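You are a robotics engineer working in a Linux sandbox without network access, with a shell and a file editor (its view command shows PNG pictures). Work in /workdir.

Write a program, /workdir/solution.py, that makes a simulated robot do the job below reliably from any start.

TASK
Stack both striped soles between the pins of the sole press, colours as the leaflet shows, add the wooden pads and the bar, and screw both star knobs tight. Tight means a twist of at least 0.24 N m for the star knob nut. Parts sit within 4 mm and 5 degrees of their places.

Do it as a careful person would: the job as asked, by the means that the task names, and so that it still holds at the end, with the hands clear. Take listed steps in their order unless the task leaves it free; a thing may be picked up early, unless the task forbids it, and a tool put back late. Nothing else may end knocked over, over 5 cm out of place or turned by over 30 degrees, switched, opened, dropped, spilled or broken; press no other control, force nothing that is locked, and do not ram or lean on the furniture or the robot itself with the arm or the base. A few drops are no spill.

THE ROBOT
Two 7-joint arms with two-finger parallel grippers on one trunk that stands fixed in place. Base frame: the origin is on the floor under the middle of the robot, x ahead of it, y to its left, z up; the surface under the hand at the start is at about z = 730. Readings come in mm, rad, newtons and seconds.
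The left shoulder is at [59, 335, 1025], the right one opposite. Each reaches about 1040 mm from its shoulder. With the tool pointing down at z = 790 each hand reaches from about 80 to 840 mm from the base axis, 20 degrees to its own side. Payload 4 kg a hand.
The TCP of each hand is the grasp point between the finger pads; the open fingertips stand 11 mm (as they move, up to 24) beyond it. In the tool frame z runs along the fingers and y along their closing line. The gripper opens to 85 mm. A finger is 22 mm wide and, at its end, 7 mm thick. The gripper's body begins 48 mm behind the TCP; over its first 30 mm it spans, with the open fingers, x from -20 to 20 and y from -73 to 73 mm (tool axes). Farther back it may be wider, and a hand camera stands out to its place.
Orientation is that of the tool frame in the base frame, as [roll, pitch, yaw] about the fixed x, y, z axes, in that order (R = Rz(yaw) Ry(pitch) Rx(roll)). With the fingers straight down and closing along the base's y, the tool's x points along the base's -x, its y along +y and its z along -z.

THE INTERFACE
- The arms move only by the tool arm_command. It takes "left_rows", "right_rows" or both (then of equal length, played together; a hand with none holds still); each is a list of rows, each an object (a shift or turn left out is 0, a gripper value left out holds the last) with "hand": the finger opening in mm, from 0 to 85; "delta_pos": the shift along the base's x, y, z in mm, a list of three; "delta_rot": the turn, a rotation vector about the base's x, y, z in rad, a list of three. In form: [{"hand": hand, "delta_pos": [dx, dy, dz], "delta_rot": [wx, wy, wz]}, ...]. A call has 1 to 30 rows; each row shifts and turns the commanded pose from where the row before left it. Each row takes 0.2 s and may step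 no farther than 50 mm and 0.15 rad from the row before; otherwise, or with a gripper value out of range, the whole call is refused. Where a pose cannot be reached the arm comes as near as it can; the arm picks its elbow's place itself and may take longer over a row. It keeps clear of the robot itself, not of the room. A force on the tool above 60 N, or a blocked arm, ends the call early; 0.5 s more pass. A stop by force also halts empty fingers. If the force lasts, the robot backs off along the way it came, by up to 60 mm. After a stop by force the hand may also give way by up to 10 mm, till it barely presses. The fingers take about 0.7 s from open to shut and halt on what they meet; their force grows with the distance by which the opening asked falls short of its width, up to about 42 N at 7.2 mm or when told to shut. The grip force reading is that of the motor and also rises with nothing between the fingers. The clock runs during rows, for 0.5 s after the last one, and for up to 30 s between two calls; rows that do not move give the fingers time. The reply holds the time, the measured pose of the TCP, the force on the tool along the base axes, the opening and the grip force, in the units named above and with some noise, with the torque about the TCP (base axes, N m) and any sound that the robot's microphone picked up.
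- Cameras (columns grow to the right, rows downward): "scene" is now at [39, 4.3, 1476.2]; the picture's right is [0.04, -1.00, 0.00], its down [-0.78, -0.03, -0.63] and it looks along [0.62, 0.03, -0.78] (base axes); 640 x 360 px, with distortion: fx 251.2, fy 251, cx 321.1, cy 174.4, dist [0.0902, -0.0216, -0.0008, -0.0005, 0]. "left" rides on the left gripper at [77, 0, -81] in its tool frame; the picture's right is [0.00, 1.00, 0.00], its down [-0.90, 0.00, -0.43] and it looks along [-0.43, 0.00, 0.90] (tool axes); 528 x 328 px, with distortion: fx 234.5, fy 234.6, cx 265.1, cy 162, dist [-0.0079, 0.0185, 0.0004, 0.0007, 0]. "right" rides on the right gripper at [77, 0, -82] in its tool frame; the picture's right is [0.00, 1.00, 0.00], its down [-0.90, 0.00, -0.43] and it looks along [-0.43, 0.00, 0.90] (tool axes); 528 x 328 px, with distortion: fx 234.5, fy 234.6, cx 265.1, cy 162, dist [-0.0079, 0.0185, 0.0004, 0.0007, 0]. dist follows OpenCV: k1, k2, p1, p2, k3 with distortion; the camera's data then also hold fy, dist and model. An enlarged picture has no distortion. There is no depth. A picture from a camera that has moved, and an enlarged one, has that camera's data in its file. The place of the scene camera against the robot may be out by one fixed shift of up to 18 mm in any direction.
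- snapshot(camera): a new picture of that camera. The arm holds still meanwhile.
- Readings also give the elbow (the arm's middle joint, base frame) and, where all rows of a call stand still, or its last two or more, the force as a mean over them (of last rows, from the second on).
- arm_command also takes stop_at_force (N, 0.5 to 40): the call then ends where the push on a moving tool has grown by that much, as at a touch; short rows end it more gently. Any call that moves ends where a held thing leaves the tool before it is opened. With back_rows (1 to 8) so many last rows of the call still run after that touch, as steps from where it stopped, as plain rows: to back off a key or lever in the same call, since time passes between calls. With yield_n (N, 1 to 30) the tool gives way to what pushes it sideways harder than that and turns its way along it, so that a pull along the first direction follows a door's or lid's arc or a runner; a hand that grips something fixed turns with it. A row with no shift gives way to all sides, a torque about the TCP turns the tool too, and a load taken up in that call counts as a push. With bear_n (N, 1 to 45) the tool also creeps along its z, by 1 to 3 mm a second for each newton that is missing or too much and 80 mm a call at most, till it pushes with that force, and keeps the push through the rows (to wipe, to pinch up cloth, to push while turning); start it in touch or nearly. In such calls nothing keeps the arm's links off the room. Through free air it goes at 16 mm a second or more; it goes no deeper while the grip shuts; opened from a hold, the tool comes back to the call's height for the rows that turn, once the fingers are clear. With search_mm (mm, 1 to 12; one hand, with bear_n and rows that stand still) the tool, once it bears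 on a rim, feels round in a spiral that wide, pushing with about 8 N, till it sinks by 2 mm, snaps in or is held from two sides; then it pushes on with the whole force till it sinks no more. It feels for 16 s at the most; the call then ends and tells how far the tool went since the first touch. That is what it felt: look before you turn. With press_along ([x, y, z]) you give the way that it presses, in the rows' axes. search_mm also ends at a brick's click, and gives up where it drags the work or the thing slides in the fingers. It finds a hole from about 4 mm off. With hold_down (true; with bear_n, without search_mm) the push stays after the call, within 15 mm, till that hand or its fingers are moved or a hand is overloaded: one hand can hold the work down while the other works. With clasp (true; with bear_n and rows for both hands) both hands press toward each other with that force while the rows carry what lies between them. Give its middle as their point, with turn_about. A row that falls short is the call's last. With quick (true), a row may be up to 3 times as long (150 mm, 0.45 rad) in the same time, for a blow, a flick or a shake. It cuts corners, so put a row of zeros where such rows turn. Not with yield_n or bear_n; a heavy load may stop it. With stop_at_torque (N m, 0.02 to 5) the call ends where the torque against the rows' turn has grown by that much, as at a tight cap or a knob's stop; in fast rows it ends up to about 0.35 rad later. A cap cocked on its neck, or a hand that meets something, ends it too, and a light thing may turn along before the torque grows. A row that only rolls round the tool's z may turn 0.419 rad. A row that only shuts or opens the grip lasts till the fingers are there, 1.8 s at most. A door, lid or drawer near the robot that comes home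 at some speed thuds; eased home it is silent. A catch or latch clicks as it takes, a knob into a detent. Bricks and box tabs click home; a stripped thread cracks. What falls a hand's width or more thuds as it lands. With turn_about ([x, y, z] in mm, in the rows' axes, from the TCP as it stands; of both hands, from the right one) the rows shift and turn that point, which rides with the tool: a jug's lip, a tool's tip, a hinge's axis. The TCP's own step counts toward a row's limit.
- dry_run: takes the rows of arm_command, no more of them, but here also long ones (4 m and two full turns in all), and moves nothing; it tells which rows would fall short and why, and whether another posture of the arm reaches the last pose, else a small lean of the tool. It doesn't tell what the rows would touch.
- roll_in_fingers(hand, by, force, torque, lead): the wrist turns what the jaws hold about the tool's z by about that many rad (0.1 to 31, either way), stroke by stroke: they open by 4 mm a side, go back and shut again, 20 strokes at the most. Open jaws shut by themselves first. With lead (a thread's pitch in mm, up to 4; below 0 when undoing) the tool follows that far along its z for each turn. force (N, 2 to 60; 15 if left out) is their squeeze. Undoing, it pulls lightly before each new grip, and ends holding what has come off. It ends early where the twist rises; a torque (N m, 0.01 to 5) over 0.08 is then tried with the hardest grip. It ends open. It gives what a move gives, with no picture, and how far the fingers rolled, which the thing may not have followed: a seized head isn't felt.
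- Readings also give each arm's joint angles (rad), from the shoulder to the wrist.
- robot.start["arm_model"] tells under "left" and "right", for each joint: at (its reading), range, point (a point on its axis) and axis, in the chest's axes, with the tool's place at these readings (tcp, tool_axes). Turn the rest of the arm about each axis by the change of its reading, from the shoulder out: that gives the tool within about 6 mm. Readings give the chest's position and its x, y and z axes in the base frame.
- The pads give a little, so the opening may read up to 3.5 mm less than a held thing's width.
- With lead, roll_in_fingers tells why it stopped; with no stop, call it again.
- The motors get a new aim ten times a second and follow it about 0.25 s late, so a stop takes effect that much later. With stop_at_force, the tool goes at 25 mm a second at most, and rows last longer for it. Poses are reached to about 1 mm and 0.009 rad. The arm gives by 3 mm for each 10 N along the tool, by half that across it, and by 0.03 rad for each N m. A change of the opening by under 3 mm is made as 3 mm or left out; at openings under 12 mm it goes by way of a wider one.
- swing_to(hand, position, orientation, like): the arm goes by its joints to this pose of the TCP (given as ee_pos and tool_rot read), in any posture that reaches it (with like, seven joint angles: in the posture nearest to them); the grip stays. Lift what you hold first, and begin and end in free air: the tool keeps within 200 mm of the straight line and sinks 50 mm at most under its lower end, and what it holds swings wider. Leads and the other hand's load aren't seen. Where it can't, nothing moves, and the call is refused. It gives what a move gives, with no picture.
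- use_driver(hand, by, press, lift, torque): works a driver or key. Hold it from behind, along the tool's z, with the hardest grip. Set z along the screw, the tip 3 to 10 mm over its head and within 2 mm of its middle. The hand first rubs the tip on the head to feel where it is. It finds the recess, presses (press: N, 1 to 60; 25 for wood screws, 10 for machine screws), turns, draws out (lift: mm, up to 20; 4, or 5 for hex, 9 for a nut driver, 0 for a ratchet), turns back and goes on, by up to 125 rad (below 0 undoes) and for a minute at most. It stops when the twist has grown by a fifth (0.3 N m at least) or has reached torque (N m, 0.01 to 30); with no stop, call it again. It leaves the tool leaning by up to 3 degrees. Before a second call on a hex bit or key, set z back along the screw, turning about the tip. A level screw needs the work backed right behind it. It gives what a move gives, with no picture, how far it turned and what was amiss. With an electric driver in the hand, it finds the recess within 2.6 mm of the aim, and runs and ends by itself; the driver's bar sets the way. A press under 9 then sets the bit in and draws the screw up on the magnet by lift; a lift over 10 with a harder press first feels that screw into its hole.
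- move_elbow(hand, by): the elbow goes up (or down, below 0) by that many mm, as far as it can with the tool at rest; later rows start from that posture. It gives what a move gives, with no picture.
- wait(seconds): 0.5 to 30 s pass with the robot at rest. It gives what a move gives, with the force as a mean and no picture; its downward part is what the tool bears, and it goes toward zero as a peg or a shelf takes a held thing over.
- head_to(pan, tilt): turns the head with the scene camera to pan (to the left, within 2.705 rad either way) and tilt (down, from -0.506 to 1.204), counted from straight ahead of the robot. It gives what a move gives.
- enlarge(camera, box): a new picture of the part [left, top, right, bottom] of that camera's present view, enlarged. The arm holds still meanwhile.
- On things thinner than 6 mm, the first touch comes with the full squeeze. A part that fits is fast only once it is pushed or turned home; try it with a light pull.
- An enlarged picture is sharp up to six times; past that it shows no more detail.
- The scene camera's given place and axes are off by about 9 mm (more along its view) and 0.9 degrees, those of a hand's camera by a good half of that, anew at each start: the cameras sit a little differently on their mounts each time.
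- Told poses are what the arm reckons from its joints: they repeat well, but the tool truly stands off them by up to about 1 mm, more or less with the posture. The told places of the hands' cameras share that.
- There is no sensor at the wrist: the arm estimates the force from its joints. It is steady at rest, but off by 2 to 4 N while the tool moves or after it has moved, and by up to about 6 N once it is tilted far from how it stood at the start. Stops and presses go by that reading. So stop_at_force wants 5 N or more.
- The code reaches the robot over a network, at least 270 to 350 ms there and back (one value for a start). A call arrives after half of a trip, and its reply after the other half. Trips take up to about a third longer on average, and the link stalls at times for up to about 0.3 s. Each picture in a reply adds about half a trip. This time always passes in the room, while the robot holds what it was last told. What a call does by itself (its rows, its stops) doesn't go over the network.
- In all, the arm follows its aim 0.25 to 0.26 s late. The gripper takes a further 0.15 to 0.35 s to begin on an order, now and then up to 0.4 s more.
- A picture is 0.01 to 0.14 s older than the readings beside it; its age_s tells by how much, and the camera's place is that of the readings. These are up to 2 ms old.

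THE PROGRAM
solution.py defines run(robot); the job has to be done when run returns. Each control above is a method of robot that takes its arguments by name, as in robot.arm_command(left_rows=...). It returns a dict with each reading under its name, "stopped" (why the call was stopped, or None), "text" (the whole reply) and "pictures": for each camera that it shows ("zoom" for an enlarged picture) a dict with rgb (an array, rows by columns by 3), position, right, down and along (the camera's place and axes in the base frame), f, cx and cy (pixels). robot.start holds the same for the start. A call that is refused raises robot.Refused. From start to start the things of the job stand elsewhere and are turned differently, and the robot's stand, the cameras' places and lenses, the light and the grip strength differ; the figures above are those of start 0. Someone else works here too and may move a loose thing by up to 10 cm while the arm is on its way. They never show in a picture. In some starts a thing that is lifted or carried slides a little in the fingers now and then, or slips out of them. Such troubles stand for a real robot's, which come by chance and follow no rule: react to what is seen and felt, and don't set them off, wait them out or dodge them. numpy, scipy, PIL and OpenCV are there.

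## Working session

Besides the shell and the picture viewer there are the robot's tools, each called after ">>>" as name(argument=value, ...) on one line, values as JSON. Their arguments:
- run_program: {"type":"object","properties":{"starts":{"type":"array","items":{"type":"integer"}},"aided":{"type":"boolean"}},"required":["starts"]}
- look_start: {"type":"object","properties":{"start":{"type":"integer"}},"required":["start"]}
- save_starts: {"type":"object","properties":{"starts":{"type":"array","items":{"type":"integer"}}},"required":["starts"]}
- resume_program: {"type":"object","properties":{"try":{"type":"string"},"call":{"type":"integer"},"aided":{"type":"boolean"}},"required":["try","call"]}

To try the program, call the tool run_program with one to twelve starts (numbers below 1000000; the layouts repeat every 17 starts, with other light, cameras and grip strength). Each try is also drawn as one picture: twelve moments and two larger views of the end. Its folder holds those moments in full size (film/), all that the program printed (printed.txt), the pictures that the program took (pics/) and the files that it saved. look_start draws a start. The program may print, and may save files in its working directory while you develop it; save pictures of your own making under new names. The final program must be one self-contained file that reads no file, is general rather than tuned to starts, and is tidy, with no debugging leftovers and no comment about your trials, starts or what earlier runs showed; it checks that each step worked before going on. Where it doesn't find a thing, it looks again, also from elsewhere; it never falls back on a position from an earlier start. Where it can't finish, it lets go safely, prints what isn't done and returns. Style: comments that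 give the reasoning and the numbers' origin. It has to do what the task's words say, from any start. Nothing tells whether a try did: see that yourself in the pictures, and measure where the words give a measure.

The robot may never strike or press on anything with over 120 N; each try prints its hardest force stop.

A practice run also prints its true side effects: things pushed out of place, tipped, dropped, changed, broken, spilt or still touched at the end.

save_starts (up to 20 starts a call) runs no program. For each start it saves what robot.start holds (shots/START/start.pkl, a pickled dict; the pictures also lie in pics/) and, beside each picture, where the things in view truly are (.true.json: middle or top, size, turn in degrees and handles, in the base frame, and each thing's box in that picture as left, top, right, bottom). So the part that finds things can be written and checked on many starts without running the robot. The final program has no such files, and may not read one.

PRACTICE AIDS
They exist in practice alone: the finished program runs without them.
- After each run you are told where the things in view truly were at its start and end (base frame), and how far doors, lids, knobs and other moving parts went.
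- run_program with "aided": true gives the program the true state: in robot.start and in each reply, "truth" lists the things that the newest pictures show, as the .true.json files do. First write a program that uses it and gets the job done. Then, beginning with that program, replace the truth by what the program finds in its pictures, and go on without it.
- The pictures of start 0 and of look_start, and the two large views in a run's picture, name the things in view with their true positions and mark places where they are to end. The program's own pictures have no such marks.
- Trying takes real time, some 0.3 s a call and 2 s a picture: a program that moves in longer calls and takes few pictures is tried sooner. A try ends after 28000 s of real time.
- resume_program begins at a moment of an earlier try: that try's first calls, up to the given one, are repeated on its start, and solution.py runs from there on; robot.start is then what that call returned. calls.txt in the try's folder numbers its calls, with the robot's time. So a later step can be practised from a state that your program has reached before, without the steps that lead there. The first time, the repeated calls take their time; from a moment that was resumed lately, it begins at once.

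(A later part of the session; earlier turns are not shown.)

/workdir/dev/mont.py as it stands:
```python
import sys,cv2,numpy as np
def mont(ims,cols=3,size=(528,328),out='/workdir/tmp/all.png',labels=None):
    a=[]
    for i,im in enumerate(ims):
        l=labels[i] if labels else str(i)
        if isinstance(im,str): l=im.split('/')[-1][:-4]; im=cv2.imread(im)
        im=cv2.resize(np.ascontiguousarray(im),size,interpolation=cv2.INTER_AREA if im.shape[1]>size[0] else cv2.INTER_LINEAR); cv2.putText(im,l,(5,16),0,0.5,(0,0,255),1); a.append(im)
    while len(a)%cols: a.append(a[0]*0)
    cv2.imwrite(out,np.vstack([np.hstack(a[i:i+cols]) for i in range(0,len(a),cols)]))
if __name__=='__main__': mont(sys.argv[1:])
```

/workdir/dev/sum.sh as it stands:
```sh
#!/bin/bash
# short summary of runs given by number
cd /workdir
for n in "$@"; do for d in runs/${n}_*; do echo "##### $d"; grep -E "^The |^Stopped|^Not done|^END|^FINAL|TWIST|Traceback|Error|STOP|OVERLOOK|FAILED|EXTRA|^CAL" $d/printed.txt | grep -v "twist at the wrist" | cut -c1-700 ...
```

>>> run_program(starts=[5,14,12], aided=true)

```text
start 5: the program ran to its end; ended at 1546 s after 599 calls; force stops 0; side effects: none; picture: runs/018_start5/film.png
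truly, at the start (base frame, mm): black sole layer middle [755.0, 349.0, 745.0], turned 85.0 degrees; orange sole layer middle [583.0, 452.0, 745.0], turned 85.0 degrees; white sole layer middle [747.0, 261.0, 745.0], turned 85.0 degrees; blue sole layer middle [568.0, 277.0, 745.0], turned 85.0 degrees; yellow sole layer middle [762.0, 437.0, 745.0], turned 85.0 degrees; pressure pad middle [575.0, 364.0, 749.0], turned 85.0 degrees; black sole layer middle [576.0, -282.0, 745.0], turned -80.0 degrees; orange sole layer middle [769.0, -338.0, 745.0], turned -80.0 degrees; white sole layer middle [561.0, -195.0, 745.0], turned -80.0 degrees; blue sole layer middle [754.0, -251.0, 745.0], turned -80.0 degrees; yellow sole layer middle [592.0, -369.0, 745.0], turned -80.0 degrees; pressure pad middle [736.0, -142.0, 749.0], turned 101.0 degrees; press bar middle [794.0, 51.0, 737.0], turned -83.0 degrees; star knob nut middle [533.0, -59.0, 740.0], turned 135.0 degrees; star knob nut middle [487.0, 98.0, 740.0], turned -101.0 degrees; slatted rest middle [665.0, 357.0, 736.0], turned -95.0 degrees
truly, at the end (base frame, mm): black sole layer middle [650.0, 78.0, 745.0], turned 91.0 degrees; orange sole layer middle [650.0, 78.0, 751.0], turned 91.0 degrees; white sole layer middle [649.0, 78.0, 757.0], turned 91.0 degrees; blue sole layer middle [649.0, 78.0, 763.0], turned 91.0 degrees; yellow sole layer middle [649.0, 78.0, 769.0], turned 91.0 degrees; pressure pad middle [651.0, 77.0, 779.0], turned 90.0 degrees; orange sole layer middle [650.0, -17.0, 751.0], turned -91.0 degrees; white sole layer middle [649.0, -18.0, 757.0], turned -91.0 degrees; blue sole layer middle [650.0, -18.0, 763.0], turned -90.0 degrees; yellow sole layer middle [649.0, -18.0, 769.0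], turned -91.0 degrees; pressure pad middle [650.0, -17.0, 779.0], turned -90.0 degrees; press bar middle [651.0, 30.0, 793.0], turned -90.0 degrees; star knob nut middle [650.0, -86.0, 810.0], turned 166.0 degrees; star knob nut middle [650.0, 146.0, 811.0], turned -26.0 degrees; header card middle [645.0, -558.0, 805.0], turned 0.0 degrees; one-slot divider middle [645.0, -593.0, 755.0], turned 0.0 degrees
ck', [650.0, 78.0, 745.0], 91.0, 180), ('orange', [650.0, 78.0, 751.0], 91.0, 180), ('white', [649.0, 78.0, 757.0], 91.0, 180), ('blue', [649.0, 78.0, 763.0], 91.0, 180), ('yellow', [649.0, 78.0, 769.0], 91.0, 180), ('pressure', [651.0, 77.0, 779.0], 90.0, 180), ('black', [650.0, -18.0, 745.0], -91.0, 0), ('orange', [650.0, -17.0, 751.0], -91.0, 0), ('white', [649.0, -18.0, 757.0], -91.0, 0), ('blue', [650.0, -18.0, 763.0], -90.0, 0), ('yellow', [649.0, -18.0, 769.0], -91.0, 0), ('pressure', [650.0, -17.0, 779.0], -90.0, 0), ('press', [651.0, 30.0, 793.0], -90.0, 0), ('star', [650.0, -86.0, 810.0], 166.0, 0), ('star', [650.0, 146.0, 811.0], -26.0, 0)]
                                                                                                                                                                                                       
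                                                                                                                                                                                                       
                                                                                                                                                                                                       
                                                                                                                                                                                                       
                                                                                                                                                                                                       
                                                                                                                                                                                                       
                                                                                                                                                                                                       
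                                                                                                                                                                                                       
                                                                                                                                                                                                       
END calls 599 t 1545.8 cpu 36.417909989

start 14: the program ran to its end; ended at 1271 s after 466 calls; force stops 0; side effects: none; picture: runs/018_start14/film.png
truly, at the start (base frame, mm): black sole layer middle [629.0, 261.0, 745.0], turned 88.0 degrees; orange sole layer middle [452.0, 354.0, 745.0], turned 88.0 degrees; white sole layer middle [626.0, 173.0, 745.0], turned 88.0 degrees; blue sole layer middle [447.0, 178.0, 745.0], turned 88.0 degrees; yellow sole layer middle [632.0, 348.0, 745.0], turned 88.0 degrees; pressure pad middle [449.0, 266.0, 749.0], turned 88.0 degrees; black sole layer middle [537.0, -328.0, 745.0], turned -101.0 degrees; orange sole layer middle [698.0, -447.0, 745.0], turned -101.0 degrees; white sole layer middle [553.0, -241.0, 745.0], turned -101.0 degrees; blue sole layer middle [714.0, -361.0, 745.0], turned -101.0 degrees; yellow sole layer middle [521.0, -414.0, 745.0], turned -101.0 degrees; pressure pad middle [757.0, -234.0, 748.0], turned 96.0 degrees; press bar middle [725.0, -10.0, 737.0], turned -85.0 degrees; star knob nut middle [389.0, 63.0, 740.0], turned -91.0 degrees; star knob nut middle [423.0, -113.0, 740.0], turned -154.0 degrees; slatted rest middle [625.0, -345.0, 736.0], turned -101.0 degrees
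truly, at the end (base frame, mm): 
 -6.24]   | seat [ 0.7 -1.   1.7]
The left knob is tight, at about 0.34 N m.
   STOP call 445 roll_in_fingers the twist at the wrist rose to the torque asked for
   ROLL {'hand': 'right', 'by': 20.106192982974676, 'lead': 1.25, 'torque': 0.4} {'stopped': 'the twist at the wrist rose to the torque asked for', 't': 1237.4, 'fingers rolled': 0.017, 'strokes': 2} [549.3, -136.3, 834.3] -0.258
   TWIST 0.51 [0.08, 0.03, 0.1, 0.08, 0.08, 0.36, 0.08, 0.64, 0.45, 0.39, 0.58, 0.52, 0.64]
  [464 t1267] knob knob sup 0.93 n1 [ 550.6 -136.1  823.3] [1.5, -0.11, 18.52]   | seat [ 1.5 -0.3  1. ]
The right knob is tight, at about 0.51 N m.
Not done: nothing
FINAL []
                                                                                                                                                                                                       
                                                                                                                                                                                                       
                                                                                                                                                                                                       
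                                                                                                                                                                                                       
                                                                                                                                                                                                       
                                                                                                                                                                                                       
                                                                                                                                                                                                       
                                                                                                                                                                                                       
                                                                                                                                                                                                       
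END calls 466 t 1270.4 cpu 29.642352441

start 12: the program ran to its end; ended at 1106 s after 528 calls; force stops 0; side effects: none; picture: runs/018_start12/film.png
truly, at the start (base frame, mm): black sole layer middle [702.0, 180.0, 745.0], turned 88.0 degrees; orange sole layer middle [526.0, 275.0, 745.0], turned 88.0 degrees; white sole layer middle [698.0, 92.0, 745.0], turned 88.0 degrees; blue sole layer middle [518.0, 99.0, 745.0], turned 88.0 degrees; yellow sole layer middle [706.0, 268.0, 745.0], turned 88.0 degrees; pressure pad middle [522.0, 187.0, 749.0], turned 88.0 degrees; black sole layer middle [526.0, -449.0, 745.0], turned -91.0 degrees; orange sole layer middle [705.0, -540.0, 745.0], turned -91.0 degrees; white sole layer middle [527.0, -361.0, 745.0], turned -91.0 degrees; blue sole layer middle [706.0, -452.0, 745.0], turned -91.0 degrees; yellow sole layer middle [525.0, -537.0, 745.0], turned -91.0 degrees; pressure pad middle [707.0, -364.0, 749.0], turned -91.0 degrees; press bar middle [717.0, -106.0, 737.0], turned -89.0 degrees; star knob nut middle [484.0, -67.0, 740.0], turned -47.0 degrees; star knob nut middle [419.0, -82.0, 740.0], turned 177.0 degrees; slatted rest middle [616.0, -451.0, 736.0], turned -91.0 degrees
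truly, at the end (base frame, mm): black sole layer middle [599.0, -73.0, 745.0], turned 90.0 degrees; orange sole layer middle [599.0, -72.0, 751.0], turned 91.0 degrees; white sole layer middle [599.0, -72.0, 757.0], turned 91.0 degrees; blue sole layer middle [599.0, -72.0, 763.0], turned 91.0 degrees; yellow sole layer middle [599.0, -72.0, 769.0], turned 91.0 degrees; pressure pad middle [600.0, -72.0, 779.0], turned 90.0 degrees; black sole layer middle [600.0, -168.0, 745.0], turned -91.0 degrees; orange sole layer middle [599.0, -168.0, 751.0], turned -91.0 degrees; white sole layer middle [599.0, -168.0, 757.0], turned -91.0 degrees; blue sole layer middle [600.0, -168.0, 763.0], turned -91.0 degrees; yellow sole layer middle [599.0, -168.0, 769.0], turned -90.0 degrees; pressure pad middle [599.0, -168.0, 779.0], turned -90.0 degrees; press bar middle [717.0, -106.0, 737.0], turned -89.0 degrees; star knob nut middle [484.0, -67.0, 740.0], turned -47.0 degrees; star knob nut middle [419.0, -82.0, 740.0], turned 177.0 degrees; slatted rest middle [616.0, -451.0, 736.0], turned -91.0 degrees
3.0, 745.0], 90.0, 180), ('orange', [599.0, -72.0, 751.0], 91.0, 180), ('white', [599.0, -72.0, 757.0], 91.0, 180), ('blue', [599.0, -72.0, 763.0], 91.0, 180), ('yellow', [599.0, -72.0, 769.0], 91.0, 180), ('pressure', [600.0, -72.0, 779.0], 90.0, 180), ('black', [600.0, -168.0, 745.0], -91.0, 0), ('orange', [599.0, -168.0, 751.0], -91.0, 0), ('white', [599.0, -168.0, 757.0], -91.0, 0), ('blue', [600.0, -168.0, 763.0], -91.0, 0), ('yellow', [599.0, -168.0, 769.0], -90.0, 0), ('pressure', [599.0, -168.0, 779.0], -90.0, 0), ('press', [717.0, -106.0, 737.0], -89.0, 0), ('star', [484.0, -67.0, 740.0], -47.0, 0), ('star', [419.0, -82.0, 740.0], 177.0, 0)]
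                                                                                                                                                                                                       
                                                                                                                                                                                                       
                                                                                                                                                                                                       
                                                                                                                                                                                                       
                                                                                                                                                                                                       
                                                                                                                                                                                                       
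                                                                                                                                                                                                       
                                                                                                                                                                                                       
                                                                                                                                                                                                       
END calls 528 t 1105.0 cpu 155.385170814
```

```bash
cd /workdir && dev/sum.sh 018 | cut -c1-260
```

```text
##### runs/018_start12
CAL left mount err [ 8.   2.2 -5.1  0.1  3.7 -2. ] press [ 598.9 -120.4  742.4] [-0.02, 0.06, 0.09] cpu 3.4 [0.712, 0.663, 0.03, 1.81, -0.218, 0.073, 0.211]
CAL right mount err [-0.4 -3.3  0.1  1.1  1.6 -1. ] press [ 599.9 -120.4  742.7] [-0.01, 0.03, -0.12] cpu 3.3 [0.375, 0.463, 0.014, 2.239, 0.098, -0.162, -0.086]
   STOP call 44 arm_command stopped in row 1 (left hand): the held thing left the tool; the commanded pose is now the measured one
The left black layer: the left arm did not arrive (stopped in row 1 (left hand): the held thing left the tool; the commanded pose is now the measured one).
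OVERLOOK [49] left black layer [701.  179.2 764.5] sup 0.88 n4 [702.3 179.9 748.2] [0.79, -0.79, -0.29] err [-0.7 -0.1  0.2] true yaw 90.0 tilt 180 cpu 0.4
   STOP call 56 arm_command stopped in row 7 (left hand): the held thing left the tool; the commanded pose is now the measured one
The left black layer: it does not come along.
   STOP call 68 arm_command stopped in row 2 (left hand): the held thing left the tool; the commanded pose is now the measured one
The left black layer: it does not come along.
   STOP call 77 arm_command stopped in row 1 (left hand): the held thing left the tool; the commanded pose is now the measured one
The left black layer: the fingers do not hold it.
   STOP call 141 arm_command stopped in row 1 (left hand): the held thing left the tool; the commanded pose is now the measured one
The left orange layer: the left arm did not arrive (stopped in row 1 (left hand): the held thing left the tool; the commanded pose is now the measured one).
OVERLOOK [146] left orange layer [524.9 273.5 764.5] sup 1.00 n4 [525.6 274.6 748.1] [-0.69, -0.86, -0.42] err [-0.3 -0.4  0.1] true yaw 90.0 tilt 180 cpu 0.4
   STOP call 153 arm_command stopped in row 7 (left hand): the held thing left the tool; the commanded pose is now the measured one
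The left orange layer: it does not come along.
   STOP call 165 arm_command stopped in row 7 (left hand): the held thing left the tool; the commanded pose is now the measured one
The left orange layer: it does not come along.
   STOP call 177 arm_command stopped in row 7 (left hand): the held thing left the tool; the commanded pose is now the measured one
The left orange layer: it does not come along.
   STOP call 189 arm_command stopped in row 7 (left hand): the held thing left the tool; the commanded pose is now the measured one
The left orange layer: it does not come along.
   STOP call 242 arm_command stopped in row 1 (left hand): the held thing left the tool; the commanded pose is now the measured one
The left white layer: the fingers do not hold it.
   STOP call 252 arm_command stopped in row 3 (left hand): the held thing left the tool; the commanded pose is now the measured one
The left white layer: it does not come along.
   STOP call 262 arm_command stopped in row 7 (left hand): the held thing left the tool; the commanded pose is now the measured one
The left white layer: it does not come along.
   STOP call 298 arm_command stopped in row 7 (right hand): the held thing left the tool; the commanded pose is now the measured one
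The right white layer: it does not come along.
   STOP call 358 arm_command stopped in row 3 (right hand): the held thing left the tool; the commanded pose is now the measured one
The right blue layer: it does not come along.
   STOP call 412 arm_command stopped in row 5 (right hand): the held thing left the tool; the commanded pose is now the measured one
The right yellow layer: it does not come along.
   STOP call 483 arm_command stopped in row 11 (right hand): the force on the tool changed by as much as was asked; the commanded pose now lies on the row's line, as far along as the tool got
The bar: the fingers met something.
   STOP call 489 arm_command stopped in row 11 (right hand): the force on the tool changed by as much as was asked; the commanded pose now lies on the row's line, as far along as the tool got
The bar: the fingers met something.
   STOP call 495 arm_command stopped in row 12 (right hand): the force on the tool changed by as much as was asked; the commanded pose now lies on the row's line, as far along as the tool got
The bar: the fingers met something.
   STOP call 501 arm_command stopped in row 12 (right hand): the force on the tool changed by as much as was asked; the commanded pose now lies on the row's line, as far along as the tool got
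The bar: the fingers met something.
   STOP call 507 arm_command stopped in row 12 (right hand): the force on the tool changed by as much as was asked; the commanded pose now lies on the row's line, as far along as the tool got
The bar: the fingers met something.
   STOP call 513 arm_command stopped in row 10 (right hand): the force on the tool changed by as much as was asked; the commanded pose now lies on the row's line, as far along as the tool got
The bar: the fingers met something.
   STOP call 519 arm_command stopped in row 11 (right hand): the force on the tool changed by as much as was asked; the commanded pose now lies on the row's line, as far along as the tool got
The bar: the fingers met something.
   STOP call 525 arm_command stopped in row 12 (right hand): the force on the tool changed by as much as was asked; the commanded pose now lies on the row's line, as far along as the tool got
The bar: the fingers met something.
Stopped: the bar failed 8 times.
Not done: bar, left knob, right knob
FINAL [('black', [599.0, -73.0, 745.0], 90.0, 180), ('orange', [599.0, -72.0, 751.0], 91.0, 180), ('white', [599.0, -72.0, 757.0], 91.0, 180), ('blue', [599.0, -72.0, 763.0], 91.0, 180), ('yellow', [599.0, -72.0, 769.0], 91.0, 180), ('pressure', [600.0, -72.0,
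END calls 528 t 1105.0 cpu 155.385170814
##### runs/018_start14
CAL left mount err [ 2.3 -1.4  9.5  5.3  7.2 -2.6] press [550.4 -20.  741.8] [-0.03, -0.05, -0.18] cpu 3.4 [0.602, 0.482, -0.007, 2.145, 0.138, -0.084, -0.122]
CAL right mount err [ 3.7 -3.9  2.3 -1.8  3.9  5.9] press [549.4 -19.8 743.3] [0.01, -0.08, -0.08] cpu 3.4 [0.808, 0.476, 0.319, 2.222, 0.805, -0.202, -0.834]
   STOP call 243 arm_command stopped in row 12 (right hand): the held thing left the tool; the commanded pose is now the measured one
   EXTRA call 243 {'heard': 'thud'}
The right yellow layer: the right arm did not arrive (stopped in row 12 (right hand): the held thing left the tool; the commanded pose is now the measured one).
OVERLOOK [247] right yellow layer [ 540.8 -148.5  841.2] sup 1.00 n4 [ 539.1 -200.6  749.9] [0.65, -1.06, -4.26] err [-0.8  0.4  1.9] true yaw -95.0 tilt 0 cpu 0.4
The bar: it does not sit in its place.
   STOP call 372 arm_command stopped in row 7 (right hand): the force on the tool changed by as much as was asked; the commanded pose now lies on the row's line, as far along as the tool got
   STOP call 373 arm_command stopped in row 3 (right hand): it sank and bears again, or is held from two sides; the commanded pose is now the measured one
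   EXTRA call 373 {'the right tool went since the first touch': [1.2, -0.2, -11.3]}
   TWIST 0.49 [-0.03, -0.14, 0.03, 0.04, -0.06, -0.35, 0.15, 0.15, 0.59, 0.32]
The right knob is tight, at about 0.49 N m.
   TWIST 0.34 [-0.07, -0.03, -0.07, -0.03, -0.02, -0.17, 0.23, 0.2, -0.17, -0.15, 0.17, -0.05, 0.36, 0.08, 0.25, 0.01, 0.32, 0.02, -0.01, -0.11, 0.38, 0.23, 0.35, -0.12, -0.02, 0.1, -0.12, -0.08, 0.36, 0.07]
The left knob is tight, at about 0.34 N m.
   TWIST 0.51 [0.08, 0.03, 0.1, 0.08, 0.08, 0.36, 0.08, 0.64, 0.45, 0.39, 0.58, 0.52, 0.64]
The right knob is tight, at about 0.51 N m.
Not done: nothing
FINAL []
END calls 466 t 1270.4 cpu 29.642352441
##### runs/018_start5
CAL left mount err [-0.   3.7 -7.9 -6.3  2.6 -3.2] press [650.4  29.8 742.6] [0.02, -0.09, -0.2] cpu 3.4 [0.489, 0.602, 0.038, 1.976, 0.759, -0.052, -0.756]
CAL right mount err [ -5.5   3.  -17.2   5.8  -6.4  12.4] press [649.8  30.8 743.5] [-0.08, -0.04, -0.4] cpu 3.3 [0.559, 0.639, 0.005, 1.908, 0.764, -0.003, -0.761]
The right pad: it does not go down.
The right pad: it cannot be lined up.
The bar: it does not sit in its place.
   TWIST 0.48 [0.06, 0.1, 0.12, 0.02, -0.01, -0.19, 0.11, 0.39, 0.36, 0.5, 0.53, 0.55]
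The right knob is tight, at about 0.48 N m.
   TWIST 0.30 [0.05, -0.02, 0.28, 0.28, 0.02, 0.14, 0.14, 0.18, 0.26, 0.19, 0.2, -0.02, 0.05, 0.1, 0.04, 0.13, 0.09, 0.2, 0.26, 0.17, 0.21, 0.42, 0.25, 0.21, 0.23, 0.2, 0.29, 0.52, 0.37, 0.46]
The left knob: its twist is only 0.30 N m.
   TWIST 0.20 [0.07, 0.08, 0.1, -0.02, 0.14, 0.03, 0.16, 0.29, 0.26, 0.28, 0.24, 0.12, -0.06, 0.27, 0.14, 0.21, 0.21, 0.23, 0.09, 0.22, 0.15, 0.18, 0.24, 0.06, -0.06, 0.14, 0.15, 0.09, 0.22, 0.03]
The left knob: its twist is only 0.20 N m.
   TWIST 0.49 [0.09, 0.13, 0.14, 0.15, 0.11, 0.16, 0.25, 0.46, 0.37, 0.39, 0.55, 0.69]
The left knob is tight, at about 0.49 N m.
   TWIST 0.52 [0.14, 0.03, 0.15, 0.13, 0.15, -0.07, 0.37, 0.4, 0.52, 0.58, 0.68]
The right knob is tight, at about 0.52 N m.
Not done: nothing
FINAL [('black', [650.0, 78.0, 745.0], 91.0, 180), ('orange', [650.0, 78.0, 751.0], 91.0, 180), ('white', [649.0, 78.0, 757.0], 91.0, 180), ('blue', [649.0, 78.0, 763.0], 91.0, 180), ('yellow', [649.0, 78.0, 769.0], 91.0, 180), ('pressure', [651.0, 77.0, 779.0
END calls 599 t 1545.8 cpu 36.417909989
```

View /workdir/runs/018_start14/film.png

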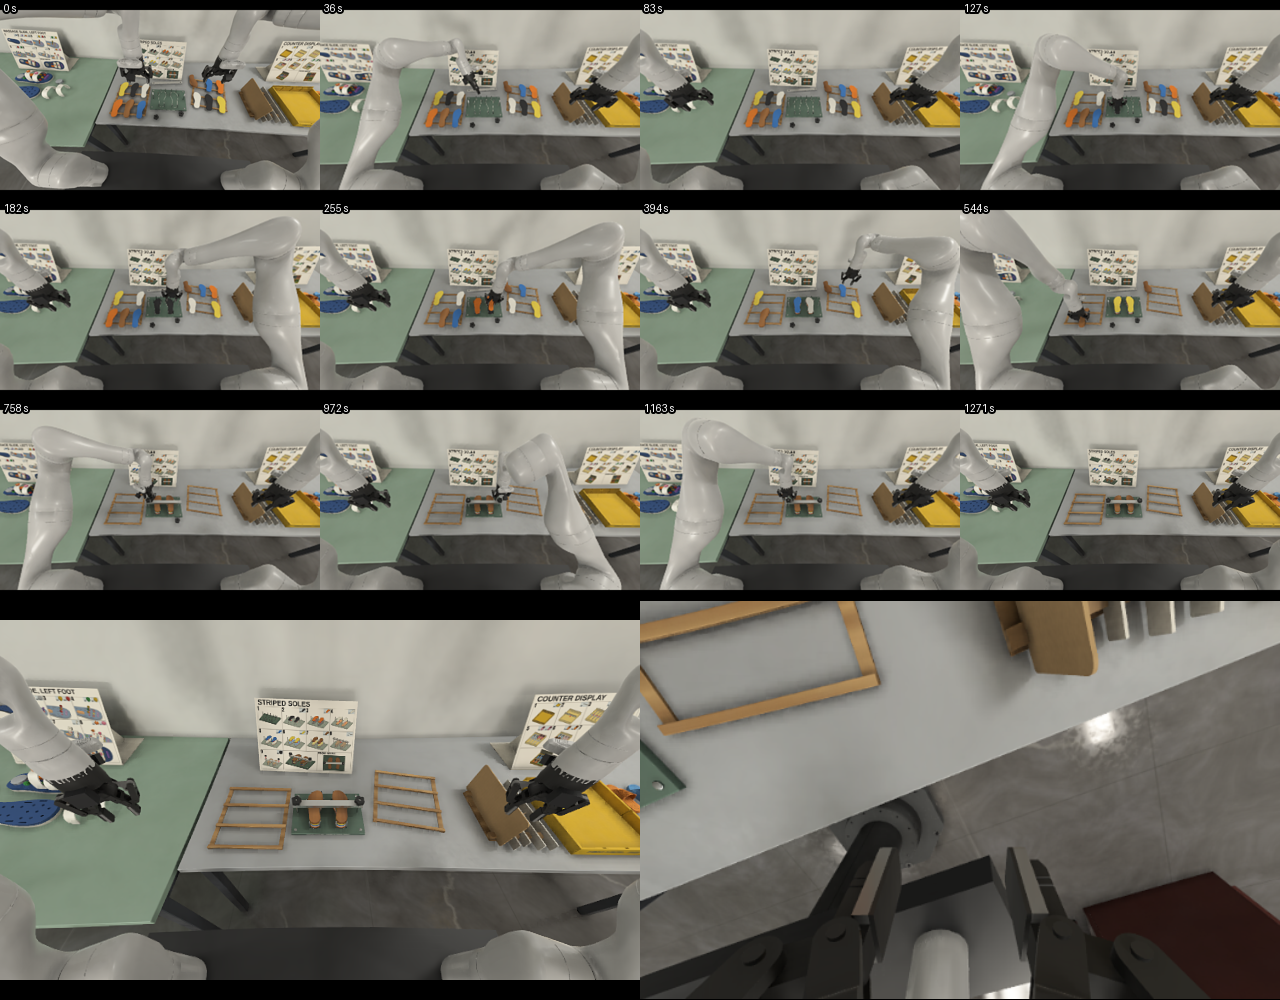

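```bash
cd /workdir && cut -c1-235 runs/018_start12/printed.txt | sed -n 31,75p | sed 's/; the commanded pose.*//'; grep -n "== bar" -A16 runs/018_start12/printed.txt | cut -c1-200
```

```text
== left black layer at call 36 t 81
GRIP left black layer left hold [-20.    3.9  16.1] [-0.0, 0.0, 3.27] roll [ 0.  0. -0.] cpu 0.0 [-0.187, 0.19, 0.375, 1.847, -0.086, 1.119, 0.188]
      free [701.  179.8 749.5] [1.45, -2.09, -2.0] 0.83
  [38 t96] look left black layer sup 0.77 n3 [701.4 179.5 748.4] [0.0, -0.0, -2.37] err [-0.6 -0.5  0.4] true yaw 88.0 tilt 180  | seat [103.  252.1   0.2]
      free [701.3 179.  748.4] [0.11, -0.26, -2.3] 0.87
  [40 t98] look left black layer sup 0.89 n3 [701.4 179.  748.4] [0.0, -0.01, -2.33] err [-0.6 -1.   0.4] true yaw 88.0 tilt 180  | seat [103.  251.6   0.2]
   STOP call 44 arm_command stopped in row 1 (left hand): the held thing left the tool
The left black layer: the left arm did not arrive (stopped in row 1 (left hand): the held thing left the tool
OVERLOOK [49] left black layer [701.  179.2 764.5] sup 0.88 n4 [702.3 179.9 748.2] [0.79, -0.79, -0.29] err [-0.7 -0.1  0.2] true yaw 90.0 tilt 180 cpu 0.4
GRIP left black layer left hold [-20.    3.9  16.1] [-0.0, 0.0, 3.27] roll [ 0.  0. -0.] cpu 0.0 [0.251, 1.004, 0.124, 0.66, -0.103, 1.484, 0.059]
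      free [702.1 179.7 748.6] [0.89, -1.36, -0.29] 0.84
  [51 t117] look left black layer sup 0.84 n3 [702.5 179.6 748.4] [0.0, -0.0, -0.4] err [-0.5 -0.4  0.4] true yaw 90.0 tilt 180  | seat [104.1 252.3   0.2]
      free [702.2 179.5 748.2] [0.12, -0.24, -0.36] 0.91
  [53 t119] look left black layer sup 0.91 n3 [702.4 179.4 748.4] [0.0, -0.01, -0.37] err [-0.6 -0.6  0.4] true yaw 90.0 tilt 180  | seat [104.  252.1   0.2]
   STOP call 56 arm_command stopped in row 7 (left hand): the held thing left the tool
The left black layer: it does not come along.
GRIP left black layer left hold [-20.    3.9  16.1] [-0.0, 0.0, 3.27] roll [ 0.  0. -0.] cpu 0.0 [0.293, 0.946, 0.161, 0.953, -0.14, 1.253, -0.209]
      free [702.5 180.1 748.7] [1.47, -1.27, 1.91] 0.85
  [61 t133] look left black layer sup 0.84 n3 [702.9 180.  748.4] [0.0, -0.0, 1.74] err [-0.1 -0.   0.4] true yaw 92.0 tilt 180  | seat [104.5 252.6   0.2]
GRIP left black layer left hold [-20.    3.9  16.1] [-0.0, 0.0, 3.27] roll [ 0.  0. -0.] cpu 0.0 [0.293, 0.949, 0.161, 0.955, -0.141, 1.248, -0.209]
      free [702.2 180.3 749.1] [1.12, -1.87, 1.98] 0.84
  [63 t135] look left black layer sup 0.82 n3 [702.7 180.1 748.4] [0.0, -0.0, 1.71] err [-0.3  0.1  0.4] true yaw 92.0 tilt 180  | seat [104.4 252.7   0.2]
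      free [702.5 179.6 748.1] [0.2, -0.21, 1.78] 0.91
  [65 t138] look left black layer sup 0.91 n3 [702.7 179.7 748.4] [0.0, -0.01, 1.78] err [-0.3 -0.3  0.4] true yaw 92.0 tilt 180  | seat [104.3 252.3   0.2]
   STOP call 68 arm_command stopped in row 2 (left hand): the held thing left the tool
The left black layer: it does not come along.
GRIP left black layer left hold [-20.    3.9  16.1] [-0.0, 0.0, 3.27] roll [ 0.  0. -0.] cpu 0.0 [0.293, 0.949, 0.161, 0.944, -0.138, 1.255, -0.241]
      free [703.1 179.6 748.4] [0.68, -1.07, 2.22] 0.83
  [73 t151] look left black layer sup 0.83 n3 [703.4 179.6 748.4] [0.0, -0.01, 2.16] err [-0.6 -0.4  0.4] true yaw 92.0 tilt 180  | seat [105.1 252.2   0.2]
      free [703.4 179.3 748.1] [0.12, -0.2, 2.16] 0.89
  [75 t153] look left black layer sup 0.91 n3 [703.5 179.3 748.4] [0.0, -0.01, 2.17] err [-0.5 -0.7  0.4] true yaw 92.0 tilt 180  | seat [105.2 252.    0.2]
   STOP call 77 arm_command stopped in row 1 (left hand): the held thing left the tool
The left black layer: the fingers do not hold it.
GRIP left black layer left hold [-20.    3.9  16.1] [-0.0, 0.0, 3.27] roll [ 0.  0. -0.] cpu 0.0 [0.293, 0.951, 0.157, 0.941, -0.133, 1.26, -0.26]
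      free [703.6 179.8 748.5] [2.24, -1.36, 3.02] 0.86
  [82 t166] look left black layer sup 0.86 n3 [704.1 179.8 748.4] [0.0, -0.01, 2.91] err [ 0.1 -0.2  0.4] true yaw 93.0 tilt 180  | seat [105.7 252.5   0.2]
      free [703.8 179.4 748.3] [0.48, -0.18, 2.9] 0.91
  [84 t169] look left black layer sup 0.91 n3 [703.9 179.5 748.4] [0.0, -0.01, 2.89] err [-0.1 -0.5  0.4] true yaw 93.0 tilt 180  | seat [105.5 252.1   0.2]
  [90 t182] hand left black layer sup 0.88 n2 [598.5 -74.3 838.3] [14.17, 1.21, -0.78] err [ 0.5 -1.5 -0.6] true yaw 90.0 tilt 179 | hold [-20.7   9.5  17. ] [-13.98, -0.63, 4.48] gap 34.8 f 8.9 | seat [-0.4 -1.5 89.9]
  [93 t188] hand left black layer sup 0.72 n32 [599.3 -73.  794.6] [-3.85, 1.68, -0.61] err [ 0.3 -2.2 -1.3] true yaw 91.0 tilt 166 | hold [-21.8   8.   18. ] [-10.13, -2.39, 4.78] gap 34.8 f 8.9 | seat [ 0.5 -0.2 46.2]
  [96 t194] hand left black layer sup 0.85 n2 [599.2 -71.4 794.7] [-6.87, 1.37, -0.81] err [ 1.2 -0.7 -2.3] true yaw 92.0 tilt 170 | hold [-22.6   4.4  18.5] [-3.52, -3.96, 5.57] gap 34.8 f 8.7 | seat [ 0.4  1.4 46.2]
  [99 t200] hand left black layer sup 0.82 n2 [598.4 -74.4 798.3] [12.46, -0.22, -0.11] err [ 0.4 -1.8  0.4] true yaw 92.0 tilt 175 | hold [-22.3   8.8  14.6] [-16.13, -3.25, 6.1] gap 34.8 f 8.8 | seat [-0.4 -1.6 49.9]
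  [102 t206] hand left black layer sup 0.78 n32 [598.4 -71.8 796.7] [0.46, -0.52, 0.24] err [0.4 0.2 1.7] true yaw 92.0 tilt 164 | hold [-21.8   8.1  13.6] [-16.24, -2.6, 5.84] gap 34.8 f 8.8 | seat [-0.5  1.  48.3]
  [104 t210] hand left black layer sup 0.84 n2 [597.8 -74.3 755.7] [-1.06, -2.05, 2.0] err [-0.1 -2.4 -1.3] true yaw 93.0 tilt 164 | hold [-20.6  10.   17.1] [-15.12, -0.36, 4.37] gap 34.8 f 9.1 | seat [-1.  -1.5  7.3]
      free [598.6 -73.5 748.8] [2.93, -0.93, 0.79] 0.95
291:== bar at call 478 t 879
292-GRIP bar right hold [ -0.  -15.9  13.1] [7.2, 7.2, -89.79] roll [0. 0. 0.] cpu 14.6 [0.421, 0.749, 0.195, 1.463, -0.141, 0.949, -0.258]
293-  [480 t898] look bar sup 1.00 n2 [ 716.9 -102.2  741.1] [0.03, 1.57, 1.38] err [-0.3  3.8 -2.8] true yaw -89.0 tilt 0  | seat [117.   18.5 -59.5]
294-      free [ 717.2 -106.3  743.9] [0.22, 1.21, 1.39] 0.96
295-  [482 t901] look bar sup 0.96 n3 [ 717.2 -107.   744.7] [0.0, 0.0, 1.4] err [ 0.2 -1.   0.7] true yaw -89.0 tilt 0  | seat [117.3  13.7 -55.9]
296-   STOP call 483 arm_command stopped in row 11 (right hand): the force on the tool changed by as much as was asked; the commanded pose now lies on the row's line, as far along as the tool got
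297-The bar: the fingers met something.
298-GRIP bar right hold [ 0.  -3.9 13.1] [7.2, 7.2, -89.79] roll [0. 0. 0.] cpu 14.8 [0.367, 1.082, 0.443, 0.71, -0.557, 1.398, -1.597]
299-  [486 t923] look bar sup 1.00 n2 [ 716.9 -101.9  741.1] [-0.1, -0.02, 1.39] err [-0.1  4.1 -2.9] true yaw -89.0 tilt 0  | seat [116.9  18.7 -59.6]
300-      free [ 717.3 -105.1  743.8] [0.08, 2.48, 1.39] 0.98
301-  [488 t926] look bar sup 0.98 n3 [ 717.3 -106.9  744.7] [0.0, 0.0, 1.39] err [ 0.3 -0.9  0.7] true yaw -89.0 tilt 0  | seat [117.4  13.7 -55.9]
302-   STOP call 489 arm_command stopped in row 11 (right hand): the force on the tool changed by as much as was asked; the commanded pose now lies on the row's line, as far along as the tool got
303-The bar: the fingers met something.
304-GRIP bar right hold [ 0.  -3.9 13.1] [7.2, 7.2, -89.79] roll [0. 0. 0.] cpu 14.6 [0.377, 1.086, 0.424, 0.693, -0.539, 1.4, -1.627]
305-      free [ 717.2 -102.2  741.3] [-0.11, -0.11, 1.39] 1.00
306-  [492 t947] look bar sup 0.99 n3 [ 717.3 -106.2  744.7] [-0.0, -0.0, 1.39] err [ 0.3 -0.2  0.7] true yaw -89.0 tilt 0  | seat [117.4  14.4 -55.9]
307-      free [ 717.3 -105.3  743.5] [0.24, 0.17, 1.36] 0.98
```

```bash
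cd /workdir && for s in 12 5 14; do echo "## $s"; grep -E "\] hand .* layer" runs/018_start$s/printed.txt | sed -E 's/^ *\[([0-9]+) t([0-9]+)\] hand (.*) layer sup ([0-9.]+).*hold (.*) gap (.*) \| seat.*/\1 t\2 \3 \4 \5 \6/' | awk '{k=$3 $4; if(k!=p) printf "\n%s %s:", $3,$4; p=k; $3="";$4=""; printf " |%s", $0}' | sed 's/  */ /g' | cut -c1-330; echo; done; python dev/mont.py runs/018_start12/o{090,093,096,099,102,104}_hand.jpg runs/018_start12/o{480,482,488}_look.jpg
```

```text
## 12

left black: |90 t182 0.88 [-20.7 9.5 17. ] [-13.98, -0.63, 4.48] 34.8 f 8.9 |93 t188 0.72 [-21.8 8. 18. ] [-10.13, -2.39, 4.78] 34.8 f 8.9 |96 t194 0.85 [-22.6 4.4 18.5] [-3.52, -3.96, 5.57] 34.8 f 8.7 |99 t200 0.82 [-22.3 8.8 14.6] [-16.13, -3.25, 6.1] 34.8 f 8.8 |102 t206 0.78 [-21.8 8.1 13.6] [-16.24, -2.6, 5.84] 34.8 f 8.8 |
right black: |120 t241 0.84 [-22.2 -2. 18.6] [-2.04, -2.82, -4.57] 34.8 f 8.6 |123 t246 0.82 [-21.8 -2.5 19.4] [-0.93, -3.17, -4.29] 34.8 f 8.3 |125 t248 0.81 [-22.1 -2.3 19.5] [-1.03, -3.42, -4.37] 34.8 f 8.2 |127 t253 0.78 [-22.4 -4.2 18.3] [2.59, -3.09, -4.06] 34.8 f 8.3
left orange: |204 t381 0.95 [-20.4 9.6 16.3] [-14.15, -0.89, 4.52] 35.1 f 9.2 |207 t386 0.91 [-20.5 8.8 17.4] [-11.79, -1.12, 4.56] 35.1 f 8.4 |209 t391 0.93 [-20.4 9.5 16.3] [-13.8, -1.02, 4.29] 35.1 f 9.0
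right orange: |225 t423 0.90 [-22.1 -2.5 19.4] [-0.3, -2.71, -5.08] 34.8 f 8.4 |228 t428 0.93 [-22.1 -2.3 19.5] [-0.98, -2.55, -4.95] 34.8 f 8.9 |230 t433 0.89 [-21.7 -2.6 19.5] [-0.68, -2.66, -4.68] 34.8 f 8.6
left white: |277 t514 0.82 [-21.8 4.2 18.2] [-1.2, -2.0, 4.69] 34.4 f 9.5 |280 t519 0.97 [-21.8 7.2 17.2] [-7.76, -1.15, 4.31] 34.4 f 8.8 |283 t525 0.97 [-21.7 7. 17.3] [-7.37, -1.18, 4.31] 34.4 f 8.9 |285 t529 0.97 [-21.7 7.4 16.9] [-8.57, -0.91, 4.3] 34.4 f 8.8
right white: |313 t578 0.89 [-22.3 -2.7 19.7] [-0.21, -2.78, -4.77] 34.8 f 8.8 |316 t583 0.86 [-21.9 -6.2 18.6] [6.89, -1.46, -4.16] 34.8 f 8.5 |319 t589 0.86 [-21.8 -6.3 18.5] [7.0, -1.37, -4.1] 34.8 f 8.1 |321 t593 0.83 [-21.6 -2.8 20. ] [-0.2, -2.48, -4.64] 34.8 f 8.3
left blue: |337 t624 0.92 [-20.7 9. 16.4] [-12.68, -1.32, 4.66] 34.8 f 9.5 |340 t629 0.93 [-21. 9.4 17. ] [-11.94, -0.94, 2.29] 34.8 f 8.0 |343 t635 0.95 [-21.3 8.2 17.8] [-8.67, -1.81, 2.38] 34.8 f 7.6 |345 t638 0.86 [-21.4 8.3 17.8] [-8.85, -1.92, 2.41] 34.8 f 8.2
right blue: |371 t687 0.84 [-21.3 -2.2 19.3] [-0.94, -3.21, -5.15] 35.1 f 8.5 |374 t692 0.84 [-21.4 -2.3 19.3] [-0.77, -3.03, -5.09] 35.1 f 8.7 |376 t696 0.83 [-20.5 -1.8 19.9] [-2.15, -2.85, -5.09] 35.1 f 8.6
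left yellow: |392 t728 0.92 [-20.7 9.8 17.7] [-13.85, -0.8, 4.24] 34.8 f 9.2 |395 t733 0.90 [-20.5 9.4 18.5] [-12.67, -0.5, 4.35] 34.8 f 9.2 |397 t735 0.92 [-20.5 9.4 18.5] [-12.75, -0.52, 4.31] 34.8 f 9.4 |399 t738 0.93 [-20.9 9.2 18. ] [-12.66, -1.23, 4.4] 34.8 f 9.4
right yellow: |425 t786 0.96 [-24.9 -2. 18. ] [-3.14, -2.23, -2.95] 34.4 f 6.3 |428 t791 0.99 [-24.9 -2.6 18. ] [-1.77, -2.04, -3.06] 34.4 f 6.5 |430 t794 0.99 [-24.9 -2.7 17.9] [-1.45, -1.87, -3.39] 34.4 f 6.1

## 5

left black: |47 t113 0.80 [-22. 1.3 20.9] [1.94, -4.23, 5.86] 35.6 f 7.3 |50 t118 0.80 [-22.1 1.5 20.7] [1.65, -4.13, 5.81] 35.6 f 7.3 |52 t123 0.86 [-22.9 1.7 20.3] [1.41, -4.51, 5.96] 35.6 f 6.9
right black: |68 t155 0.90 [-22.7 -2. 20.5] [-3.01, -4.49, -5.15] 35.6 f 6.9 |71 t160 0.81 [-22.8 -4.4 19.8] [1.59, -3.97, -4.84] 35.6 f 6.7 |74 t166 0.87 [-21.7 -2.5 20.8] [-2.14, -3.9, -4.9] 35.6 f 7.2 |76 t170 0.83 [-22.5 -3.5 19.9] [-0.32, -4.02, -5.44] 35.6 f 7.0
left orange: |92 t203 1.00 [-24.3 3.7 17. ] [-2.06, -0.6, 4.45] 35.2 f 5.4 |94 t207 0.99 [-24.1 3.9 16.7] [-2.74, -0.38, 4.41] 35.2 f 5.4 |96 t212 0.99 [-24. 3.2 17. ] [-0.63, -0.79, 4.29] 35.2 f 5.1
right orange: |112 t243 0.80 [-20.7 -2.4 20. ] [-2.15, -3.75, -5.29] 36.1 f 6.5 |115 t248 0.79 [-20.4 -2.6 20.2] [-1.73, -3.64, -5.13] 36.1 f 7.2 |117 t253 0.77 [-21. -2.7 19.6] [-1.54, -4.4, -5.02] 36.1 f 6.6
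left white: |133 t284 0.78 [-22.5 8.1 15.1] [-13.68, -1.3, 2.93] 35.6 f 5.8 |136 t290 0.88 [-22.2 5. 19. ] [-3.97, -1.86, 2.69] 35.6 f 5.6 |139 t296 0.83 [-22.3 2.4 19.7] [1.13, -2.56, 3.09] 35.6 f 5.4 |142 t302 0.85 [-22.5 2.3 19.6] [1.39, -2.67, 3.12] 35.6 f 5.8 |144 t306 0.86 [-22.6 2.5 19.4] [0.97, -3.27, 2.94] 35.6 f 5.1
right white: |160 t336 0.85 [-21.6 -8.2 16. ] [10.4, -0.64, -4.26] 35.2 f 6.9 |163 t342 0.90 [-21.7 -8. 16. ] [10.14, -0.67, -4.27] 35.2 f 7.4 |165 t346 0.87 [-21.6 -8. 16.1] [10.01, -0.74, -4.27] 35.2 f 6.8
left blue: |181 t376 0.78 [-20.4 7.8 17.4] [-12.49, -0.3, 4.92] 36.1 f 6.4 |184 t382 0.81 [-21. 7.4 17.8] [-10.72, -1.41, 5.03] 36.1 f 6.5 |186 t386 0.89 [-20.7 8.1 17.2] [-12.19, -1.0, 4.72] 36.1 f 6.7
right blue: |202 t416 1.00 [-24. -4.1 16.6] [-0.82, 0.56, -2.57] 34.7 f 5.2 |204 t420 0.99 [-24.1 -3.7 16.6] [-1.51, 0.43, -2.94] 34.7 f 4.2 |206 t424 0.92 [-24.4 -5. 16.4] [1.49, 0.33, -3.02] 34.7 f 5.0
left yellow: |222 t458 0.79 [-20.8 7.5 16. ] [-12.34, -0.8, 4.74] 35.6 f 6.9 |225 t464 0.79 [-20.8 6.7 17.1] [-10.13, -1.07, 4.91] 35.6 f 6.5 |227 t467 0.83 [-20.9 6.9 16.7] [-10.32, -1.3, 4.81] 35.6 f 6.5
right yellow: |243 t498 0.85 [-20.7 -8.3 17.5] [10.1, -0.89, -4.39] 35.6 f 6.7 |246 t503 0.87 [-20.9 -8.2 17.3] [10.15, -1.21, -4.45] 35.6 f 6.7 |248 t506 0.86 [-20.8 -8.7 16.5] [11.68, -1.08, -4.45] 35.6 f 7.6

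## 14

left black: |45 t113 0.85 [-21.1 1.5 20.1] [2.0, -3.47, 5.55] 35.5 f 9.1 |48 t118 0.85 [-20.6 1.9 20.3] [1.46, -2.82, 5.36] 35.5 f 9.2 |50 t120 0.86 [-20.8 1.7 20.2] [1.83, -2.9, 5.38] 35.5 f 9.6 |52 t125 0.86 [-21.4 1.8 20.1] [2.01, -3.48, 5.46] 35.5 f 9.2
right black: |68 t156 0.83 [-20.9 -7.4 17.4] [9.56, -0.73, -4.53] 35.9 f 8.6 |71 t162 0.90 [-22.8 -1.7 19.8] [-2.27, -3.96, -5.69] 35.9 f 8.5 |74 t167 0.92 [-22.4 -2.2 19.5] [-1.23, -3.32, -5.65] 35.9 f 8.6 |76 t173 0.80 [-21.5 -1.6 20. ] [-2.74, -3.37, -5.28] 35.9 f 8.8
left orange: |92 t204 0.87 [-21.2 2. 19. ] [1.25, -2.68, 5.65] 35.5 f 8.7 |95 t209 0.87 [-20.8 2.4 19.3] [0.41, -2.11, 5.49] 35.5 f 9.1 |97 t211 0.87 [-20.7 2.3 19.3] [0.64, -2.1, 5.47] 35.5 f 9.2 |99 t216 0.88 [-20.9 2.3 19.1] [0.83, -2.35, 5.29] 35.5 f 8.9
right orange: |115 t248 0.83 [-20.5 -7.2 16.5] [9.35, -0.24, -4.41] 35.9 f 8.3 |118 t254 0.86 [-20.8 -6.6 17.1] [7.74, -0.71, -4.55] 35.9 f 8.9 |120 t256 0.85 [-20.8 -6.6 17.2] [7.71, -0.72, -4.53] 35.9 f 7.9 |122 t260 0.89 [-20.8 -6.7 17. ] [7.98, -0.81, -4.5] 35.9 f 8.3
left white: |138 t291 0.84 [-21.7 2.2 18.6] [1.2, -2.86, 5.39] 35.5 f 9.0 |141 t296 0.87 [-21.5 2.1 18.9] [1.34, -2.71, 5.31] 35.5 f 8.2 |143 t300 0.89 [-21.6 2.4 18.7] [0.83, -2.92, 5.15] 35.5 f 8.1
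right white: |159 t330 0.84 [-21.6 -3.2 18.2] [0.61, -2.07, -5.18] 35.5 f 8.1 |161 t334 0.85 [-21.3 -2.4 18.6] [-1.19, -2.16, -5.19] 35.5 f 8.4 |163 t338 0.85 [-21.1 -2.8 18.6] [-0.48, -1.98, -5.05] 35.5 f 7.9
left blue: |179 t369 0.87 [-21.3 2.2 19.1] [0.98, -2.48, 5.55] 35.5 f 8.9 |182 t374 0.87 [-21. 2.3 19.3] [0.66, -2.11, 5.43] 35.5 f 8.8 |184 t378 0.81 [-21.8 2.1 19.5] [1.34, -2.92, 5.41] 35.5 f 8.7
right blue: |200 t410 0.87 [-21.5 -2.8 18.6] [-0.18, -1.89, -5.34] 35.5 f 8.7 |203 t415 0.86 [-21.2 -2.8 18.8] [-0.31, -1.54, -5.12] 35.5 f 8.5 |205 t417 0.83 [-21.2 -2.8 18.9] [-0.38, -1.53, -5.11] 35.5 f 8.9 |207 t421 0.81 [-21. -2.3 19. ] [-1.62, -1.65, -5.2] 35.5 f 8.8
left yellow: |223 t452 0.88 [-21.5 2.1 19.1] [1.28, -2.47, 5.46] 35.5 f 8.4 |226 t457 0.88 [-21.2 2.5 19.3] [0.46, -2.07, 5.38] 35.5 f 8.6 |228 t461 0.90 [-21.1 2.4 19.4] [0.8, -1.95, 5.21] 35.5 f 7.8
right yellow: |257 t514 0.86 [-21.4 -2.6 18.6] [-0.49, -2.31, -5.34] 35.5 f 8.5 |260 t519 0.84 [-21.2 -2.6 18.9] [-0.57, -2.06, -5.27] 35.5 f 9.0 |262 t523 0.86 [-21.2 -2.8 18.9] [-0.47, -2.24, -5.08] 35.5 f 8.3
```

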